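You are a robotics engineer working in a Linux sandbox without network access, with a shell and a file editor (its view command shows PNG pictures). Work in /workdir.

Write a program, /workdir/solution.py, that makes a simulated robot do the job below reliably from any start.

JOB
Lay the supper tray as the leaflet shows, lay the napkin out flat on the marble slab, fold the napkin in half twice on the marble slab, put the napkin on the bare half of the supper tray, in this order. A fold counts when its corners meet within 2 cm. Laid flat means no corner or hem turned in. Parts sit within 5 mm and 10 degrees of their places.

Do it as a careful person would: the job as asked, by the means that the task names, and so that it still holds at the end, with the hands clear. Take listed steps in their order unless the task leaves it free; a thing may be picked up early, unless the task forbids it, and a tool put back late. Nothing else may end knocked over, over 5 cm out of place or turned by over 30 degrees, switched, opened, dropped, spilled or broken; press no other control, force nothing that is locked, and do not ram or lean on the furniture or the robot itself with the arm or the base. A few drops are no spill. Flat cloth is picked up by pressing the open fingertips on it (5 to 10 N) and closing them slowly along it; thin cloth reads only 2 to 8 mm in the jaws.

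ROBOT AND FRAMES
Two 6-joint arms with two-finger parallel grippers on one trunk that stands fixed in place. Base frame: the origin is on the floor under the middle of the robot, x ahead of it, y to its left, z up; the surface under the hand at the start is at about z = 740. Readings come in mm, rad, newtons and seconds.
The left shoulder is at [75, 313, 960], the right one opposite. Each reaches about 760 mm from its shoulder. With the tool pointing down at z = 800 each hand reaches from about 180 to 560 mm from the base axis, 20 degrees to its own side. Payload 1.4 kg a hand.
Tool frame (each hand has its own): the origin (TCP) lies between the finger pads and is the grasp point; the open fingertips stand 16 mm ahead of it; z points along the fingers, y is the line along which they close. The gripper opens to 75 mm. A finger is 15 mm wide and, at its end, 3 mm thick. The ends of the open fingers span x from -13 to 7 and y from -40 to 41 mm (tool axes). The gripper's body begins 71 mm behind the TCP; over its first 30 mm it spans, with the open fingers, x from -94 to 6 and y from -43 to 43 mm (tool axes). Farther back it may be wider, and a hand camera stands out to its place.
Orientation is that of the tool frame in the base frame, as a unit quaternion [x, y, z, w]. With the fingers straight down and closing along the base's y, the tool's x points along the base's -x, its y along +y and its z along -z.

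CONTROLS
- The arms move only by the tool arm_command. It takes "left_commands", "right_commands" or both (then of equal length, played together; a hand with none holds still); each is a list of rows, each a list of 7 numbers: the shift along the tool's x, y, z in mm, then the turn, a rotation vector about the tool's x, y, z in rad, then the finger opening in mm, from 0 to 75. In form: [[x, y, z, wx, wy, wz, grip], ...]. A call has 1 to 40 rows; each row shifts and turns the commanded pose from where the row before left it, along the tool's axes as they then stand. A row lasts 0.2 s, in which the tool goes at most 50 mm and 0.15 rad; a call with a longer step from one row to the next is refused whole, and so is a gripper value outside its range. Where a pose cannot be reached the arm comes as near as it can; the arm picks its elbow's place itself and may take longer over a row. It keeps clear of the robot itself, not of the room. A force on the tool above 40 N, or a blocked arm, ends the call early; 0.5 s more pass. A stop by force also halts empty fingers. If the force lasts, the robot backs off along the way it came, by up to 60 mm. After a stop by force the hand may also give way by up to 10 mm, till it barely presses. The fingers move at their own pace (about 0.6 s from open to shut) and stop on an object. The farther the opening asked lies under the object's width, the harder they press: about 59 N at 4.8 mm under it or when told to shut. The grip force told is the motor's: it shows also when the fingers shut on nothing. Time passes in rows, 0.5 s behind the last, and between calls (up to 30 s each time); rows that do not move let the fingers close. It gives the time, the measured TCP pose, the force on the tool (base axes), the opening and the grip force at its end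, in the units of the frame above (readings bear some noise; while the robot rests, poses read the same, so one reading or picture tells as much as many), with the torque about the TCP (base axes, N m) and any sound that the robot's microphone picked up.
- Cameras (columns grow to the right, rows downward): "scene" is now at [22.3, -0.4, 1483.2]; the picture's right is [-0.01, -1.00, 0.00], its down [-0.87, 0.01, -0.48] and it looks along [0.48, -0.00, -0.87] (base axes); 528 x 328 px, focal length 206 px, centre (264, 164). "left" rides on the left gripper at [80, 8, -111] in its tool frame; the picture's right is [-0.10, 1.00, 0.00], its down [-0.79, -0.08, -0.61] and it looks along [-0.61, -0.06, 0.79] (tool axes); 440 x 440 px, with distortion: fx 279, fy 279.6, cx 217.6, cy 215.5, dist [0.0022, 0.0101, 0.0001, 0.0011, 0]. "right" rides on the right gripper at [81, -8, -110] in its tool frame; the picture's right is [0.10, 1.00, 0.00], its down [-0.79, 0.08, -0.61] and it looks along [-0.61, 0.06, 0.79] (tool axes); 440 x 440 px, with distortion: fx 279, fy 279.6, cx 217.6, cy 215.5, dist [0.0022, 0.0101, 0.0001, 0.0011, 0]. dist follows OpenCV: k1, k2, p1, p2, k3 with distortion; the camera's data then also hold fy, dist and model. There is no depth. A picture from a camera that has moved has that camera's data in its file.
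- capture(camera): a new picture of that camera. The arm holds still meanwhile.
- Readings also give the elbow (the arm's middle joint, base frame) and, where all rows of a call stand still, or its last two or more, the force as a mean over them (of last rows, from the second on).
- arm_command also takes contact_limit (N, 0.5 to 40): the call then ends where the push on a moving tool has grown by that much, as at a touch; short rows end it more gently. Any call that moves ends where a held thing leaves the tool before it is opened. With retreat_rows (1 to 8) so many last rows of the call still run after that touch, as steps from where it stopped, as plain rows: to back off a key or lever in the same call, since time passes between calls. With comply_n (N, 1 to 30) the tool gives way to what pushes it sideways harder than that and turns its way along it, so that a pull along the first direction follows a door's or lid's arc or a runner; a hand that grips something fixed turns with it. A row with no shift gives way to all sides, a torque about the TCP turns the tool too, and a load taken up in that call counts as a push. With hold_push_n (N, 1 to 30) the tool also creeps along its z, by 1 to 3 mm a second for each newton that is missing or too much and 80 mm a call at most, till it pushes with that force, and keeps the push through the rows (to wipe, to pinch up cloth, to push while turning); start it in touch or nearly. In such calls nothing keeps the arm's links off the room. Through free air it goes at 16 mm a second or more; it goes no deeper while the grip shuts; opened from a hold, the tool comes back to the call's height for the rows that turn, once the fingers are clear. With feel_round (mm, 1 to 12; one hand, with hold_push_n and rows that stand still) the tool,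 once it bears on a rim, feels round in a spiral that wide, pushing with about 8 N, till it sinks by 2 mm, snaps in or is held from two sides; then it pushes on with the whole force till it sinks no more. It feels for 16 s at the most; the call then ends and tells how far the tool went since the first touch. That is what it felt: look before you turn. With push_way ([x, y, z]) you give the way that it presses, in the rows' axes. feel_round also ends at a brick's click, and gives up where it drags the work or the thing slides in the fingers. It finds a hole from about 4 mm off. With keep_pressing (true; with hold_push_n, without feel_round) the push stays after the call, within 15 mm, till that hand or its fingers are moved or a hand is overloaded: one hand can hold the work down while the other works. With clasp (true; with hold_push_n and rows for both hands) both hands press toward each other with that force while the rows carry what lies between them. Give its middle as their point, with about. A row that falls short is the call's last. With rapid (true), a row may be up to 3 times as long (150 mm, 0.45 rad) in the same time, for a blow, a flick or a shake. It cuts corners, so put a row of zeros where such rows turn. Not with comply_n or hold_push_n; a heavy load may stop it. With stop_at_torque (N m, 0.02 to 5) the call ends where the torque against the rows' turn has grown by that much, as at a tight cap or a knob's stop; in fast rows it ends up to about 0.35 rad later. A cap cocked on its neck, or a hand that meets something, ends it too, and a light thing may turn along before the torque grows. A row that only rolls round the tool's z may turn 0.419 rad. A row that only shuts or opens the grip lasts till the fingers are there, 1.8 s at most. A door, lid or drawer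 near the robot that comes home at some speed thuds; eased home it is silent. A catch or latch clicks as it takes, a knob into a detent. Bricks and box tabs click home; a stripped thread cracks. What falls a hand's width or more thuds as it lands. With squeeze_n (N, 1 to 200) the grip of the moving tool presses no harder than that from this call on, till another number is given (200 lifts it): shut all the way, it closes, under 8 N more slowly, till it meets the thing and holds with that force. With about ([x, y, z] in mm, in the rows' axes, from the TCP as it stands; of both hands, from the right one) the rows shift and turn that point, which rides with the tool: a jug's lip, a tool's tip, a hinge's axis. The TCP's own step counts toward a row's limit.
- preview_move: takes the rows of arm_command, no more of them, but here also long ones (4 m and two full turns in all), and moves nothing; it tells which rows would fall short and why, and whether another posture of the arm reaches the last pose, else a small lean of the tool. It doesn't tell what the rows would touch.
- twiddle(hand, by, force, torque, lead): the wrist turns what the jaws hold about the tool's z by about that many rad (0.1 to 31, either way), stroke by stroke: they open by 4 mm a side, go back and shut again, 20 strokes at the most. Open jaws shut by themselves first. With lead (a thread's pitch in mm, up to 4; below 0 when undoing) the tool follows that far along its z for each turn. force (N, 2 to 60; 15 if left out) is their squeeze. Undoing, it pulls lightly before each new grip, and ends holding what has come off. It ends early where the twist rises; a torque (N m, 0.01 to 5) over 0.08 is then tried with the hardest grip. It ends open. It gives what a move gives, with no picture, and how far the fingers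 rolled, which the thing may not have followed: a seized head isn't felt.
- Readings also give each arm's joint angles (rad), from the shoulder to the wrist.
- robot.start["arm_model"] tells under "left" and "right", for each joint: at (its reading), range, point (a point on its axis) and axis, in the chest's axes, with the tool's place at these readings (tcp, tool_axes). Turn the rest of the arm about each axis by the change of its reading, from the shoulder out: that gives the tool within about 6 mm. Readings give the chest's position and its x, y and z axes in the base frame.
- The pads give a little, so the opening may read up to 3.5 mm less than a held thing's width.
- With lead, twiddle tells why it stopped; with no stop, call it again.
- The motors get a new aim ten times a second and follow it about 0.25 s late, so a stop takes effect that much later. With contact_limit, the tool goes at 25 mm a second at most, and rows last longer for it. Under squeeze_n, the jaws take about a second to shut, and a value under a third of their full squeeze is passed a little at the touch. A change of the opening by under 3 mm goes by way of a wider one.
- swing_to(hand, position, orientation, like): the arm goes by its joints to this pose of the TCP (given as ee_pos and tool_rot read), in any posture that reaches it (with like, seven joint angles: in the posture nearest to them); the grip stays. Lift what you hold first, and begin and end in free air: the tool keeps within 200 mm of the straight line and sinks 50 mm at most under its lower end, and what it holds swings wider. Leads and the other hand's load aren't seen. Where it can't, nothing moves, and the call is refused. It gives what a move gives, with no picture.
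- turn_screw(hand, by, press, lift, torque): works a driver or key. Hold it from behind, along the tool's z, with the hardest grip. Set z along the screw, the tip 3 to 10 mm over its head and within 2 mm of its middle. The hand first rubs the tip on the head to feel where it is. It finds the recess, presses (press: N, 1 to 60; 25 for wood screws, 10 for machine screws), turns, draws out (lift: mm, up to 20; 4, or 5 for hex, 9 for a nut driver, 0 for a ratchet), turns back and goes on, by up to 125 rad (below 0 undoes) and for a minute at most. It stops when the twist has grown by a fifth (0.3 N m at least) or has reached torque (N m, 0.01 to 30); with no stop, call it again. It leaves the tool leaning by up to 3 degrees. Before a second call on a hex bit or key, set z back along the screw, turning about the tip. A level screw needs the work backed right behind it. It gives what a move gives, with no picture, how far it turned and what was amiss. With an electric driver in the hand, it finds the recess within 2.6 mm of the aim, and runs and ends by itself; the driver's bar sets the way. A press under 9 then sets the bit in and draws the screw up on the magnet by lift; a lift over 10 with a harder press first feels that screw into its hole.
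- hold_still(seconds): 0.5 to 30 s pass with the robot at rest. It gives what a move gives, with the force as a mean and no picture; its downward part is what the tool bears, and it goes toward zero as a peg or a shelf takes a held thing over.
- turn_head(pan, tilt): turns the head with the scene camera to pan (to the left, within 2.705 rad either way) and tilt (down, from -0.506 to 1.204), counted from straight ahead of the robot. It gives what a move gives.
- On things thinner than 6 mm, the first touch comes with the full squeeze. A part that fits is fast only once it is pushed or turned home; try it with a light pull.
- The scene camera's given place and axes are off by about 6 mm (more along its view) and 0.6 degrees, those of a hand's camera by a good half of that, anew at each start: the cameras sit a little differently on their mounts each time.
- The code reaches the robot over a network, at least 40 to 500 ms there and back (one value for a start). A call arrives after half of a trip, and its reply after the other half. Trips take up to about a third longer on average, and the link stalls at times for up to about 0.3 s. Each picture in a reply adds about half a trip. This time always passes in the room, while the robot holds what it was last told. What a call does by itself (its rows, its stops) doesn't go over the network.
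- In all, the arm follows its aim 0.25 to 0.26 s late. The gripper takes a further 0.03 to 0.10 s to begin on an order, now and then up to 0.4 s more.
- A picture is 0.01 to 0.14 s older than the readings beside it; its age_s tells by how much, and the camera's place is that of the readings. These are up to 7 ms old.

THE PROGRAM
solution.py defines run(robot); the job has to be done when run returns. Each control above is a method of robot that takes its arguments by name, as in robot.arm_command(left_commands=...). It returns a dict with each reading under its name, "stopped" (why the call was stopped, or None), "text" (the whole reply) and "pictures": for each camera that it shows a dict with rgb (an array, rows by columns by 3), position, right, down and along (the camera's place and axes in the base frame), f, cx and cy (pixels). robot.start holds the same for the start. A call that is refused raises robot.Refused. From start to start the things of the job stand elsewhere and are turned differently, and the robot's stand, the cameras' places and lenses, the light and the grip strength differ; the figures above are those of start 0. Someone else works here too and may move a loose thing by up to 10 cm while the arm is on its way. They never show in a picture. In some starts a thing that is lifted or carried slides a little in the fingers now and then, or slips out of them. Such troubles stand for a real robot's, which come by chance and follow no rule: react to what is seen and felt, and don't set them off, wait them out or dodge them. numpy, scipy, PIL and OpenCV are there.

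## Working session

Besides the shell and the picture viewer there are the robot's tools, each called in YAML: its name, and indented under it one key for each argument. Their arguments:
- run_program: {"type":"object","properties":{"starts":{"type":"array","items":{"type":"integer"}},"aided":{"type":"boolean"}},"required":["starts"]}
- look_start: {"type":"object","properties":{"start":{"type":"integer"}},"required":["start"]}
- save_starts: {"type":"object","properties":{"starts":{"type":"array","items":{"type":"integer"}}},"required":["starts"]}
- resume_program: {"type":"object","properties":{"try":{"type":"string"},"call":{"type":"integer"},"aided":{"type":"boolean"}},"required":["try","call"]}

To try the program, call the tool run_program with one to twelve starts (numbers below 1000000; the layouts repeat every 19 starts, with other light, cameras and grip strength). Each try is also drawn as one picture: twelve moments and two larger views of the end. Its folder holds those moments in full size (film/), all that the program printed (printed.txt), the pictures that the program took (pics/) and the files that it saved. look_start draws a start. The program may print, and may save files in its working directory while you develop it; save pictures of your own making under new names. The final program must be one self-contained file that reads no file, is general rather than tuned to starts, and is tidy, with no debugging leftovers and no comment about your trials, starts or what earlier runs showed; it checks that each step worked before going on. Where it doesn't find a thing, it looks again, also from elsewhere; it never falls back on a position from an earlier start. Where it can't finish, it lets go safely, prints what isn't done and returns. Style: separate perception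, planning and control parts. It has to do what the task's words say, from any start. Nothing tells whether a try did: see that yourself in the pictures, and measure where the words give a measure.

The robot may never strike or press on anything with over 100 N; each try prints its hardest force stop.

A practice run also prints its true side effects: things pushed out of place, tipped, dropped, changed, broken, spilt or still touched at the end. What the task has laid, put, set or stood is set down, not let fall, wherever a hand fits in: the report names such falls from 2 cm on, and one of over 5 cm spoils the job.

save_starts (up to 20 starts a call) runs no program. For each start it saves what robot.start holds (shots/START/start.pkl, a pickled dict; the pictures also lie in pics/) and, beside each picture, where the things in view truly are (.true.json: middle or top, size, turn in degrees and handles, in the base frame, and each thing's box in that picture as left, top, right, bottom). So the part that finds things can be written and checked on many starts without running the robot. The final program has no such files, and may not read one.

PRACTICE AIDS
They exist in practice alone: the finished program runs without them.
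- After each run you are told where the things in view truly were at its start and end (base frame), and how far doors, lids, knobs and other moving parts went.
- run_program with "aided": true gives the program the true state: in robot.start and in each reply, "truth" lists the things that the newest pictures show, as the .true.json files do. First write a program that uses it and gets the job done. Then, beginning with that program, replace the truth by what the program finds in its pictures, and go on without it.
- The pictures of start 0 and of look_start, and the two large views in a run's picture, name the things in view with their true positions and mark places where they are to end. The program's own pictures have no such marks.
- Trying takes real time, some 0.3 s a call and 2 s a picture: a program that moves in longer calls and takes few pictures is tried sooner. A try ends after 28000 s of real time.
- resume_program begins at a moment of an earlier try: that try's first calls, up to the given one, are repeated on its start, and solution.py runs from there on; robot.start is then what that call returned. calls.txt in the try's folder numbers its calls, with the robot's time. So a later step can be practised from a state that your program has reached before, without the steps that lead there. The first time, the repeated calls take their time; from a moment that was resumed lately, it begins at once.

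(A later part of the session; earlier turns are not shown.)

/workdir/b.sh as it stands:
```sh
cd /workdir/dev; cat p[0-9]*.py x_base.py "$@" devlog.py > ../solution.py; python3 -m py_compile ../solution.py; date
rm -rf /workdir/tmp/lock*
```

```bash
cd /workdir && cat dev/p6_control.py dev/p7_hands.py
```

```text
# ======================================================================================
# Control: one arm
# ======================================================================================

class Arm:
    """Moves one arm along paths of motor angles, making up for the joints' friction."""

    STIFFNESS = np.array([80.0, 80, 80, 12, 10, 10])    # N m per rad

    def __init__(self, robot, side):
        self.robot, self.side, self.model = robot, side, ArmModel(robot.start, side)
        self.wear = np.ones(6)      # this arm's friction as a share of the usual one
        self.q, self.lag, self.sense = self.model.kin.at, np.zeros(6), np.zeros(6)
        self.commanded, self.grip = None, 75.0
        self.read(robot.start)
        self.aim = self.q

    def read(self, reply, path=()):
        for q in [*path, np.array(reply[f"{self.side}_joint angles"])[JOINTS]]:
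            self.lag, self.q = np.clip(self.lag + q - self.q, -ArmModel.BACKLASH, ArmModel.BACKLASH), q
        self.opening = reply[f"{self.side}_opening"]
        self.force = np.array(reply.get(f"{self.side}_mean force", reply[f"{self.side}_wrist_force"]))
        self.stopped = reply.get("stopped")

    def pose(self):
        return self.model.pose(self.q - self.lag)

    def tips(self):
        """Where the fingertips are meant to be."""
        place, axes = self.model.pose(self.aim)
        return place + axes @ TIPS

    def holds(self):
        return self.grip == 0 and self.opening > 0.4

    def miss(self):
        return self.pose()[0] - self.model.pose(self.aim)[0]

    def axes(self):
        return self.model.pose(self.aim)[1]

    def line(self, offset, step):
        place, axes = self.model.pose(self.aim)
        return straight_path(self.model, self.aim, [(place + offset, axes)], step)

    def trailing(self, q):
        """How far each joint trails its command by friction, and how far it sags; both grow with the reach."""
        place, axes, points, _ = self.model.kin.chain(q)
        links = np.diff([*points[1:4], place + axes @ [-35, 0, -110]], axis=0)
        levers = np.r_[1, links @ way(self.model.kin.bearing(points[3])) / 300]
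        friction = [0.45, levers @ [0.78, 1.06, 0.46, 0.77], levers @ [0.44, 0, 0.76, 0.4], 1.24, 1.17, 0.98]
        return self.wear * np.radians(np.maximum(friction, 0.4)), np.radians([0, levers @ [0.3, 0.2, -0.16, -0.42], 0.2, 0, 0, 0])

    def pressing(self, q, force, moved):
        """The command under which the fingertips press down with that force at q, after sliding there."""
        place, axes, points, joint_axes = self.model.kin.chain(q + self.model.errors[:6])
        bend = np.cross(joint_axes, (place + axes @ TIPS - points) / 1000) @ (-force * UP) / self.STIFFNESS
        friction, _ = self.trailing(q)
        sense = np.clip(np.clip(2 * bend / friction, -1, 1) * [0, 1, 1, 1, 1, 0] + moved / 0.006, -1, 1)
        return q + bend + 0.75 * sense * friction

    def look(self):
        picture = self.robot.capture(camera=self.side)["pictures"][self.side]
        return View(picture, self.model, self.q - self.lag, self.opening)

    def sync(self):
        """Sets the commanded pose, which is unknown at the start and after a stop, to the measured one."""
        kin = self.model.kin
        self.aim = np.clip(self.q, kin.low, kin.high)
        place, axes = self.commanded = kin.pose(self.aim)
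        try:
            self.read(self.robot.swing_to(hand=self.side, position=place.tolist(),
                                          orientation=Rotation.from_matrix(axes).as_quat().tolist(),
                                          like=np.insert(self.aim, 2, 0.0).tolist()))
            return True
        except self.robot.Refused:
            return False

    def rows(self, commands, grips):
        rows = []
        for q, grip in zip(commands, grips):
            (start, start_axes), (end, end_axes) = self.commanded, self.model.kin.pose(q)
            spin = turn_vector(start_axes.T @ end_axes)
            count = int(max(np.linalg.norm(end - start) / 49, np.linalg.norm(spin) / 0.147)) + 1
            for step in range(count):
                shift = (start_axes @ turn(spin * step / count)).T @ (end - start) / count
                rows.append([*shift.tolist(), *(spin / count).tolist(), float(grip)])
            self.commanded = end, end_axes
        return rows

    def leading(self, path):
        """Commands for a path: each joint's command leads by its friction, and rests at the end."""
        commands, self.sense = [], np.zeros(6)
        for before, q in zip([self.q - self.lag, *path], path):
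            self.sense = np.clip(self.sense + (q - before) / 0.003, -1, 1)
            friction, sag = self.trailing(q)
            commands.append(q - sag + self.sense * (0.92 * friction + ArmModel.BACKLASH))
        return commands + [commands[-1], path[-1] - sag]

    def learn(self):
        """After a move through free air: what the joints fell short by tells of their friction."""
        short = self.sense * (self.aim - self.q + self.lag) / self.trailing(self.q)[0] - 0.08 * np.abs(self.sense)
        self.wear = np.clip(self.wear + 0.06 * np.clip(short, -0.3, 0.3), 0.6, 1.5)

    def send(self, commands, grips=None, **options):
        return drive({self: commands}, grips, lead=False, **options)

    def follow(self, path, grips=None, **options):
        return drive({self: path}, grips, **options)

    def settle(self, tolerance=1.2, tries=4):
        """Nudges the joints until the hand is at its aim."""
        lead, (friction, sag) = np.full(6, 0.85), self.trailing(self.aim)
        for _ in range(tries):
            if norm(self.miss()) < tolerance:
                break
            before, aim, miss = self.q, self.aim, self.aim - self.q + self.lag
            side = np.sign(miss) * (np.abs(miss) > [0.0012, 0.0012, 0.0015, 0.002, 0.003, 0.008])
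            self.send([aim - sag + side * (lead * friction + ArmModel.BACKLASH)] * 2 + [aim - sag])
            self.aim, left = aim, (aim - self.q + self.lag) * side
            lead = np.clip(lead + np.where(np.abs(self.q - before) < 0.0012, 0.17 * np.abs(side), left / friction), 0.3, 2)
        return norm(self.miss())


def drive(paths, grips=None, lead=True, **options):
    """Plays equally long paths on one arm or both; tells whether they ran to their end."""
    rows, known = {}, {}
    for arm, path in paths.items():
        known[arm] = arm.commanded is not None or arm.sync()
        commands = np.clip(arm.leading(path) if lead else path, arm.model.kin.low, arm.model.kin.high)
        openings = np.atleast_1d(arm.grip if grips is None else grips)
        rows[arm] = arm.rows(commands, np.pad(openings, (0, len(commands) - len(openings)), "edge"))
        arm.grip, arm.aim = float(openings[-1]), path[-1]
    length = max(map(len, rows.values()))
    for arm in rows:
        rows[arm] += [[0.0] * 6 + [arm.grip]] * (length - len(rows[arm]))
    done = True
    for first in range(0, length, 40):
        reply = arm.robot.arm_command(**{f"{a.side}_commands": rows[a][first:first + 40] for a in rows}, **options)
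        for arm, path in paths.items():
            arm.read(reply, path[:-1] if lead else ())
            if reply["stopped"] or f"{arm.side} hand out of reach" in reply["text"]:
                arm.aim, known[arm], done = arm.q, False, False
        if not done:
            break
    for arm in paths:
        if not known[arm]:
            arm.commanded = None
    return done


# ======================================================================================
# Control: both arms among the things on the table
# ======================================================================================

class Hands:
    """Both arms; they keep clear of each other and of the solids."""

    LOW_THINGS = Box([400, 0, TABLE_Z], [900, 1500, 40])    # a hand that travels stays above this

    def __init__(self, robot):
        self.robot = robot
        self.both = self.left, self.right = [Arm(robot, "left"), Arm(robot, "right")]
        self.solids = {}

    def other(self, arm):
        return self.right if arm is self.left else self.left

    def obstacles(self, arms):
        return [*self.solids.values(), *[arm_solid(a.model, a.q, a.opening) for a in self.both if a not in arms]]

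    def room(self, arm, opening, alone=False):
        solids = [self.LOW_THINGS, *self.obstacles(self.both if alone else [arm])]
        return lambda q: arm_clearance(arm.model, q, opening, solids)

    def travel(self, arm, q, grip=None, step=40, make_way=True):
        """Goes to motor angles through free air; the other arm makes way if it must."""
        opening = max(arm.opening, grip or 0)
        for _ in range(3):
            try:
                path = free_path(arm.model, arm.aim, q, self.room(arm, opening), step)
            except Trouble:
                if not make_way:
                    raise
                self.park(self.other(arm))
                path = free_path(arm.model, arm.aim, q, self.room(arm, opening), step)
            if arm.follow(path, grip):
                return arm.learn()
            if arm.stopped:
                break
        raise Trouble("an arm was stopped on its way")

    def polar(self, arm, bearing, radius, z, roll=0, tilt=0):
        """Motor angles for a pose given from the arm's own base, in degrees."""
        bearing, roll, tilt = np.radians([bearing, roll, tilt])
        q, _ = arm.model.solve(at_height(arm.model.kin.base + radius * way(bearing), z), tool_axes(bearing + roll, tilt))
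        return np.clip(q, arm.model.kin.low, arm.model.kin.high)

    def park(self, arm):
        q = self.polar(arm, 45 if arm is self.left else -20, 280, 975)
        if np.abs(q - arm.aim).max() > 0.02:
            self.travel(arm, q, make_way=False)

    def look_at(self, arm, points, distance, grip=None, most=3):
        """Pictures that together show the points."""
        unseen, views = np.ones(len(points), bool), []
        opening = arm.opening if grip is None else grip
        example = View(self.robot.start["pictures"][arm.side], arm.model, arm.q, opening)
        while unseen.any() and len(views) < most:
            q, sees = plan_view(example, arm.aim, points, unseen, distance, self.room(arm, opening, alone=True))
            if not len(q) or not sees[0, unseen].any():
                break
            self.travel(arm, q[0], grip)
            views.append(arm.look())
            unseen &= ~sees[0]
        if not views:
            raise Trouble("a place can't be looked at")
        return views

    def shift(self, arms, offset, step):
        if not drive({arm: arm.line(offset, step) for arm in arms}):
            raise Trouble("a hand was stopped")

    def carry(self, arms, stations, step, grips=None):
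        """Takes the fingertips through stations: a point and wanted axes for each hand."""
        paths = plan_carry([a.model for a in arms], [a.aim for a in arms], stations, self.obstacles(arms), step)
        if not drive(dict(zip(arms, paths)), grips):
            raise Trouble("the napkin slipped, or a hand was stopped")

    def glide(self, arms, offsets, step, grips=None):
        self.carry(arms, [[(arm.tips() + offset, arm.axes()) for arm in arms] for offset in offsets], step, grips)

    def rub(self, arms, plan, grips, force):
        """Presses the fingertips down and takes them through the openings while the hands slide."""
        self.travel(arms[0], plan[0][0], grips[0])
        if len(arms) == 2:
            try:
                self.travel(arms[1], plan[1][0], grips[0], make_way=False)
            except Trouble:
                self.travel(arms[1], plan[1][0], grips[0])
                self.travel(arms[0], plan[0][0], grips[0], make_way=False)
        if not drive({arm: np.linspace(stops[0], stops[1], 4)[1:] for arm, stops in zip(arms, plan)}):
            raise Trouble("a hand was stopped")
        commands = {}
        for arm, (_, above, touch, end) in zip(arms, plan):
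            arm.settle(1.5, 2)
            down = arm.leading(np.linspace(above, touch, 4)[1:])[:-2]
            along = [arm.pressing(q, force, q - touch) for q in np.linspace(touch, end, len(grips))]
            commands[arm] = down + [(down[-1] + along[0]) / 2] + along[:1] * 2 + along + along[-1:] * 3 + [end]
        drive(commands, np.r_[[grips[0]] * 6, grips], lead=False)

    def pinch(self, arms, plan, opening=PINCH_OPENING, force=8.0):
        self.rub(arms, plan, np.linspace(opening, 0, 11), force)
        self.shift(arms, 12 * UP, 6)
        if not all(arm.holds() for arm in arms):
            raise Trouble("the fingers closed on nothing")

    def let_go(self, arms, ahead, height=9.0, length=40.0):
        """Opens and sweeps the held hem forward with the hind finger, so that it falls flat and isn't turned in."""
        held = [(at_height(arm.tips(), TABLE_Z + height + 13 * abs(arm.axes()[2, 1])), arm.axes()) for arm in arms]
        for distances, grips in (([12], [10, 18, 26]), ([26, length], 26)):
            for arm in arms:
                arm.settle(2.5, 2)
            self.carry(arms, [[(point + d * ahead, axes) for point, axes in held] for d in distances], 4, grips)
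        self.glide(arms, [25 * UP, 60 * UP - 25 * ahead], 12)

    def smooth(self, arm, point, outward, length=70.0, dip=0.07):
        """One fingertip pins the cloth at the point while the other strokes outward and lays over what stands up."""
        plan = plan_pinches([arm.model], [(point, length / 2 * outward, None)], self.obstacles([arm]), 6, dip)
        self.rub([arm], plan, np.linspace(0, length, 13), 5)
        self.glide([arm], [20 * UP, 55 * UP], 12)
```

```bash
cd /workdir && cat dev/p9_cloth.py dev/x_base.py dev/x_cloth.py dev/devlog.py
```

```text
# ======================================================================================
# The job: the napkin
# ======================================================================================

STUB = 30.0             # this much of a pinched hem stands between the fingers
TAUT = 9.0              # each hand is told to go this much farther than a held hem lets it


class NapkinWork:
    """Corners are counted anticlockwise from the near right one."""

    def __init__(self, hands, table):
        self.hands, self.table = hands, table
        self.middle = at_height([max(386, table.slab[0] - 42), table.slab[1] - 45], TABLE_Z)

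    def look(self):
        hands, square = self.hands, np.array(combinations(*[np.linspace(-165, 165, 7)] * 2, [0])).T
        hands.park(hands.right)
        self.views = hands.look_at(hands.left, self.middle + square, 370, 0)
        self.napkin = Napkin(self.views, self.table.slab, self.table.tray)
        return self.napkin

    def plan_hems(self, takes, laters, skews=(0, 0), dip=0.5, opening=PINCH_OPENING, slide=13.0):
        """Pinches for the left hand or for both. A take is a corner, its neighbour, and the distance from the corner."""
        hems = [self.napkin.hem_point(*take) for take in takes]
        wishes = [(point + (opening / 2 - 12) * inward, slide * about(UP, skew) @ inward, later)
                  for (point, inward), later, skew in zip(hems, laters, skews)]
        models = [arm.model for arm in self.hands.both[:len(takes)]]
        return plan_pinches(models, wishes, self.hands.obstacles(self.hands.both), 3, dip / opening)

    def take(self, arms, plan):
        self.hands.pinch(arms, plan)
        return at_height([arm.tips() for arm in arms], TABLE_Z), [arm.axes() for arm in arms]

    def put_down(self):
        """After a mishap: a hand that still holds cloth lays it down, and both hands rise."""
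        hands = self.hands
        for arm in sorted(hands.both, key=Arm.holds):
            if arm.holds():
                outward = unit(at_height(arm.tips(), TABLE_Z) - self.middle)
                if arm.tips()[2] > TABLE_Z + 60:
                    outward = unit([-1, 0.7 if arm is hands.left else -0.7, 0])
                    hands.park(hands.other(arm))
                    hands.carry([arm], [[(self.middle + d * outward + z * UP, arm.axes())]
                                        for d, z in ((-60, 240), (130, 12))], 20)
                hands.let_go([arm], outward)
            elif arm.tips()[2] < TABLE_Z + 70:
                hands.glide([arm], [60 * UP], 15, PINCH_OPENING)

    def draw_out(self):
        """Pulls the crumpled napkin by its far left part, so that two corners lie apart and within reach."""
        hands, arms, napkin = self.hands, [self.hands.left], self.napkin
        inward = unit(napkin.middle - napkin.corners[2])
        point = napkin.corners[2] + 30 * inward
        hands.pinch(arms, plan_pinches([arms[0].model], [(point, inward, None)], hands.obstacles(hands.both)), 50)
        pull = self.middle + [70, 125, 0] - point
        hands.glide(arms, [0.1 * pull + 20 * UP, 0.95 * pull + 20 * UP, pull], 15)
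        hands.glide(arms, [30 * UP, 80 * UP], 10, [15, 30, 45])

    def plan_spread(self, first, second, insets, skew):
        chord = wrap(heading(self.napkin.corners[first] - self.napkin.corners[second]) - np.pi / 2)
        takes = [(first, second, insets[0]), (second, first, insets[1])]
        inwards = [heading(self.napkin.hem_point(*take)[1]) for take in takes]
        turns = [-chord - wrap(inward - chord, np.pi) for inward in inwards]
        skews = np.array([1, -1]) * (skew if (first - second) % 4 == 1 else -skew)
        laters = [(self.middle + [-120, y, 0], angle) for y, angle in zip((110, -110), skews + inwards + turns)]
        return self.plan_hems(takes, laters, skews), turns, NAPKIN_SIDE - sum(insets)

    def spread(self, plan, turns, width):
        """Lifts the napkin by two corners, lets it hang with a taut hem and lays it down toward the robot."""
        hands, arms, middle = self.hands, self.hands.both, self.middle
        starts, held = self.take(arms, plan)
        between, centre = starts[0] - starts[1], starts.mean(0)
        chord, half = wrap(heading(between) - np.pi / 2), norm(between) / 2 + 4

        def station(point, share=1.0):
            across = half * way((1 - share) * chord + np.pi / 2)
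            return [(point + side * across, about(UP, share * turned) @ axes) for side, turned, axes in zip((1, -1), turns, held)]

        above, hang = at_height(centre + 70 * unit(self.napkin.middle - centre), 880), middle + [80, 0, 300]
        hands.carry(arms, [station(above, 0), station(at_height((above + middle) / 2, 980), 0.4),
                           station(middle + [20, 0, 290], 0.8), station(hang)], 25)
        while (arms[1].miss() - arms[0].miss())[1] / 2 < TAUT - 2 and half < width / 2 + TAUT:
            half = min(half + 8, width / 2 + TAUT)
            hands.carry(arms, [station(hang)], 6)
        path = [(172, 295), (170, 266), (107, 242), (22, 158), (-58, 78), (-124, 10)]
        plog('hang', tp(arms), [yaw_of(a) for a in arms], round(half))
        hands.carry(arms, [station(middle + [x, 0, z]) for x, z in path[:2]], 15)
        plog('touch', tp(arms), [yaw_of(a) for a in arms])
        hands.carry(arms, [station(middle + [x, 0, z]) for x, z in path[2:]], 15)
        hands.let_go(arms, way(np.pi), length=37)

    def lay_flat(self):
        for attempt in range(5):
            napkin = self.look()
            if napkin.is_flat():
                return
            try:
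                if attempt == 0 or napkin.area < 0.3 * NAPKIN_SIDE ** 2:
                    self.draw_out()
                else:
                    self.spread(*self.choose_spread())
            except Trouble as trouble:
                P("TROUBLE", trouble)
                self.put_down()
        raise Trouble("the napkin doesn't lie flat")

    def choose_spread(self):
        napkin = self.napkin
        crumpled = napkin.area < 0.6 * NAPKIN_SIDE ** 2
        for first, second in [(3, 0), (1, 0), (0, 1)] if crumpled else [(1, 0), (0, 1), (3, 0)]:
            try:
                return self.plan_spread(first, second, (38, 36) if crumpled else (26, 30))
            except Trouble:
                continue
        raise Trouble("no two corners are within reach")

    def fold(self, arms, takes, height, dip, lean=0.0):
        """Takes an edge over to the opposite one, and follows that one if it slides meanwhile."""
        hands, frame = self.hands, self.napkin.frame()
        a, b, _ = takes[0]
        edge, target = frame[[a, b]], frame[[(2 * a - b) % 4, (a + 2) % 4]]
        ahead = unit(target.sum(0) - edge.sum(0))
        starts, held = self.take(arms, self.plan_hems(takes, [(end, heading(ahead)) for end in target], dip=dip))
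        held = [about(UP, wrap(heading(ahead) - heading(axes[:, 1]), np.pi)) @ axes for axes in held]
        sides = np.linspace(1, -1, len(arms))[:, None] * (len(arms) - 1)

        def go(ends, forward, *path, step=10):
            hands.carry(arms, [[(end + d * forward + z * UP, about(np.cross(UP, forward), share * lean) @ axes)
                                for end, axes in zip(ends, held)] for d, z, share in path], step)

        def landing():
            nonlocal spin, shift
            tips = np.array([arm.tips() + arm.miss() for arm in arms])
            spin, shift = self.napkin.motion([arm.look() for arm in arms], tips[(tips @ ahead).argmax()], ahead, spin, shift)
            if not stubs:
                stubs.extend(np.clip(STUB - 6 - 0.7 * (target @ spin.T + shift - target) @ ahead, STUB - 2, STUB + 12))
            first, second = (target - np.outer(stubs, ahead)) @ spin.T + shift
            return (first + second) / 2 + sides * half * unit(first - second), spin @ ahead

        spin, shift, stubs = np.eye(3), np.zeros(3), []
        go(starts + TAUT * sides * unit(edge[0] - edge[1]), ahead, (0, 25, 0), (30, 62, 0), (80, 85, 0))
        half = norm(arms[0].tips() + arms[0].miss() - arms[-1].tips() - arms[-1].miss()) / 2 + 2
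        free = NAPKIN_SIDE / 2 - STUB
        go(*landing(), (4 - free, free - 6, 0.1), (-0.55 * free, 0.78 * free, 0.4), (-0.25 * free, 0.43 * free, 0.8))
        go(*landing(), (-14, height + 12, 1), (-8, height + 3, 1), step=6)
        for arm in arms:
            arm.settle(2.5, 2)
        ends, forward = landing()
        go(ends, forward, (0, height + 1, 1), step=4)
        hands.let_go(arms, forward, height, 46)

    def move_to_tray(self, opening=55.0):
        hands, arms, frame = self.hands, [self.hands.left], self.napkin.frame()
        take = 0, 1, norm(frame[1] - frame[0]) / 2
        hands.pinch(arms, self.plan_hems([take], [(self.table.bare, np.pi / 2)], [0], 3, opening, opening / 2), opening, 10)
        start, ahead = at_height(arms[0].tips(), TABLE_Z), way(-np.pi / 2)
        held = about(UP, np.pi / 2 - heading(self.napkin.hem_point(*take)[1])) @ arms[0].axes()
        goal = at_height(self.table.bare + (NAPKIN_SIDE / 4 - opening + 20) * ahead, TABLE_Z)
        hands.solids.pop("tray")
        path = [start + 20 * ahead + 40 * UP, goal - 190 * ahead + 50 * UP, goal - 40 * ahead + 50 * UP, goal + 20 * UP]
        hands.carry(arms, [[(point, held)] for point in path], 12)
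        hands.let_go(arms, ahead, 22, 30)

SURVEY={'right':[(45,300,985,0,0,75),(30,400,930,60,0,75),(60,380,985,-20,15,0),(75,380,960,-70,0,75),(55,330,930,20,-8,0),(15,280,985,40,0,75),(0,260,985,0,0,75)],
 'left':[(70,250,985,0,0,0),(60,400,985,-10,12,0),(45,400,950,-75,0,75),(30,250,985,0,0,0),(15,380,985,0,15,0),(-5,400,930,70,0,75),(-25,250,985,0,0,0),(-45,400,950,50,0,75),(-25,340,890,0,-15,75),(10,330,990,-60,0,75)]}
def P(*a):
    print(DEV.calls(),*a,file=open('out.txt','a'))
def survey(H):
    cal=Calibration([a.model for a in H.both])
    H.travel(H.left,H.polar(H.left,*SURVEY['left'][0][:5]),0)
    for a in H.both[::-1]:
        W=[]
        for ps in SURVEY[a.side]:
            H.travel(a,H.polar(a,*ps[:5]),ps[5]); W.append(a.look()); cal.add(W[-1])
        cal.tips[a.side]=find_fingertips([w for w in W if w.opening>70])
    P('cal',cal.solve(),len(cal.pairs))
    DEV.note('models',**{a.side:dict(errors=a.model.errors) for a in H.both})
def begin(robot,resume=None):
    truth()
    if robot.start['time_s']<1:
        H=Hands(robot);survey(H);return H
    import pickle
    now=robot.start;Lg=pickle.load(open(f'/workdir/runs/{resume}/log.pkl','rb'));robot.start=Lg[0][2];H=Hands(robot)
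    for a in H.both:
        a.read(now);a.aim=a.q;a.grip=a.opening if a.opening>4 else 0.
        a.model.errors=[kw for n,kw,r in Lg if n=='note:models'][-1][a.side]['errors']
    for l in Lg[:40]: TR.update({t['name']:t for t in l[2].get('truth') or [] if t['name'] not in TR})
    return H
TR={}
def truth():
    TR.update({t['name']:t for t in DEV.truth or []});return TR
def ticket():
    import os
    for n in range(99):
        try: os.mkdir(f'/workdir/tmp/lock{n}');return n
        except FileExistsError: pass
def cors(): return np.array(truth()['napkin']['own_corners'])
def plog(*t): P(*t,cors().ravel().astype(int)-[0,0,740]*4,truth()['napkin']['lies_open'],truth()['napkin']['top_z'])
def after(cls,name,f):
    old=getattr(cls,name)
    def new(s,*a,**k):
        r=old(s,*a,**k);f(s,r,*a);return r
    setattr(cls,name,new)
def quiet(H):
    try:
        for a,b in((H.left,95),(H.right,0)): H.travel(a,H.polar(a,b,430,1250,0,120))
    except Exception as e: P('quiet',e)
def yaw_of(x): return int(np.degrees(wrap(heading(x.axes()[:,1])-np.pi/2)))
def tp(arms): return np.array([a.tips()+a.miss()-[0,0,740] for a in arms]).ravel().round().astype(int)
def before(cls,name,f):
    old=getattr(cls,name)
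    def new(s,*a,**k):
        f(s,*a);return old(s,*a,**k)
    setattr(cls,name,new)
after(Hands,'pinch',lambda s,r,arms,*a:plog('pinch',[(float(x.opening),yaw_of(x),int(np.degrees(np.arcsin(-x.pose()[1][2,0])))) for x in arms],tp(arms)))
def looked(s,r):
    DEV.note('napkin',count=len(s.views),slab=s.table.slab);plog('LOOK',round(r.area/288**2,2),r.sides().astype(int),np.round(r.dents()).ravel().astype(int));r.true=cors()
after(NapkinWork,'look',looked)
before(Hands,'let_go',lambda s,arms,*a:plog('landed',tp(arms),[yaw_of(a) for a in arms],np.round([a.miss() for a in arms]).ravel()))
before(Hands,'glide',lambda s,arms,o,*a:plog('swept',tp(arms)) if o[0][2]==25 else 0)
after(Hands,'smooth',lambda s,r,*a:plog('smoothed'))
def moved(s,r,views,behind,ahead,*a):
    k=np.argsort(s.true@ahead)[2:];P('motion seen',(s.true[k]@r[0].T+r[1]-s.true[k])[:,:2].ravel().round(),'true',(cors()-s.true)[k,:2].ravel().round(),'tips',behind.round(),cors().ravel().astype(int)-[0,0,740]*4)
after(Napkin,'motion',moved)

class Tb: pass
def run(robot):
    n=ticket();H=begin(robot);T=Tb();tray=np.array(truth()['supper tray']['centre']);T.slab=at_height(tray+[15,330,0],740);T.bare=tray+[-64,0,0];P('variant',n)
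    H.solids=dict(tray=Box(tray,[170,115,12]),cup=Cylinder(at_height(tray+[132,68,0],748),UP,55,28),bottle=Cylinder(at_height(tray+[132,0,0],748),UP,80,19),leaflet=Box(T.slab+[310,0,130],[5,330,150],about([0,1,0],.47)))
    T.tray=H.solids['tray'];W=NapkinWork(H,T)
    def attempt(f):
        for _ in range(2):
            try: f();return W.look()
            except Trouble as t: P('TROUBLE',t);W.put_down();W.look()
    W.look();attempt(W.draw_out)
    dip=(.05,.1)[n//6]
    def stroke(a,b,where,z=0,deep=36):
        N=W.napkin;f=N.frame();along=unit(f[b]-f[a]);L=norm(f[b]-f[a])
        for w in where:
            p,i=N.hem_point(a,b,(25,L/2,L-25)[w+1]);o=unit(-i+.45*w*along)
            try: H.smooth(H.left,p-deep*o/(o@-i)+z*UP,o,70,dip)
            except Trouble as t: P('TROUBLE',t);W.put_down()
        W.look()
    x=W.middle[0];W.middle[0]=max(x,405);attempt(lambda:W.spread(*W.plan_spread(3,0,(32,12),0)))
    W.middle[0]=x+4
    for _ in range(2):
        attempt(lambda:W.spread(*W.plan_spread(1,0,(12,12),(0,.4)[n%2])))
        s=W.napkin.sides();stroke(3,0,(0,-1,1),0,np.clip(300-min(s[0],s[2]),34,58))
        if truth()['napkin']['lies_open']>.925: break
    inset=(22,30)[n//2%2]
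    attempt(lambda:W.fold(H.both,[(3,0,inset),(0,3,inset)],9,.5))
    stroke(1,2,(0,-1,1),1,55)
    attempt(lambda:W.fold([H.left],[(1,0,W.napkin.sides()[0]/2)],11,1.8,(0,.45,.85)[n%3]))
    stroke(2,3,(0,-1),3,55)
    P('wear',H.left.wear*10,H.right.wear*10)
    W.move_to_tray((58,72)[n//3%2])
    W.middle=at_height(T.bare,748);W.table.slab=W.middle;W.look()


# ---- development wrapper
import pickle as _pk, time as _tm, traceback as _tb
class _Logged:
    def __init__(s, robot):
        s._r = robot; s.log = []; s.Refused = robot.Refused
        s.start = robot.start; s._add('start', {}, robot.start); s.truth = robot.start.get('truth')
    def _add(s, name, kw, r):
        d = dict(r); d.pop('text', None) if not r.get('stopped') and 'out of reach' not in r.get('text','') else None
        d['pictures'] = {c: dict(p, rgb=cv2.imencode('.png', np.ascontiguousarray(p['rgb']))[1]) for c, p in r.get('pictures', {}).items()}
        s.log.append((name, kw, d))
        if r.get('truth'): s.truth = r['truth']
    def note(s, name, **kw):
        s.log.append(('note:' + name, kw, {}))
    def calls(s):
        return sum(1 for l in s.log if not l[0].startswith('note') and l[0] != 'start')
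    def __getattr__(s, name):
        def call(**kw):
            r = getattr(s._r, name)(**kw); s._add(name, kw, r); return r
        return call
_run = run
def run(robot):
    np.set_printoptions(precision=1, suppress=True, linewidth=170)
    w = _Logged(robot); t = _tm.time(); globals()['DEV'] = w
    try: _run(w)
    except Exception as e: print('CRASH', repr(e)[:100]); print(_tb.format_exc(), file=open('out.txt', 'a'))
    finally:
        _pk.dump(w.log, open('log.pkl', 'wb')); print('real time', round(_tm.time() - t), 'cpu', round(_tm.process_time()))
```

```bash
cd /workdir && sh b.sh x_cloth.py
```

```text
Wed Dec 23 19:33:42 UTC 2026
```

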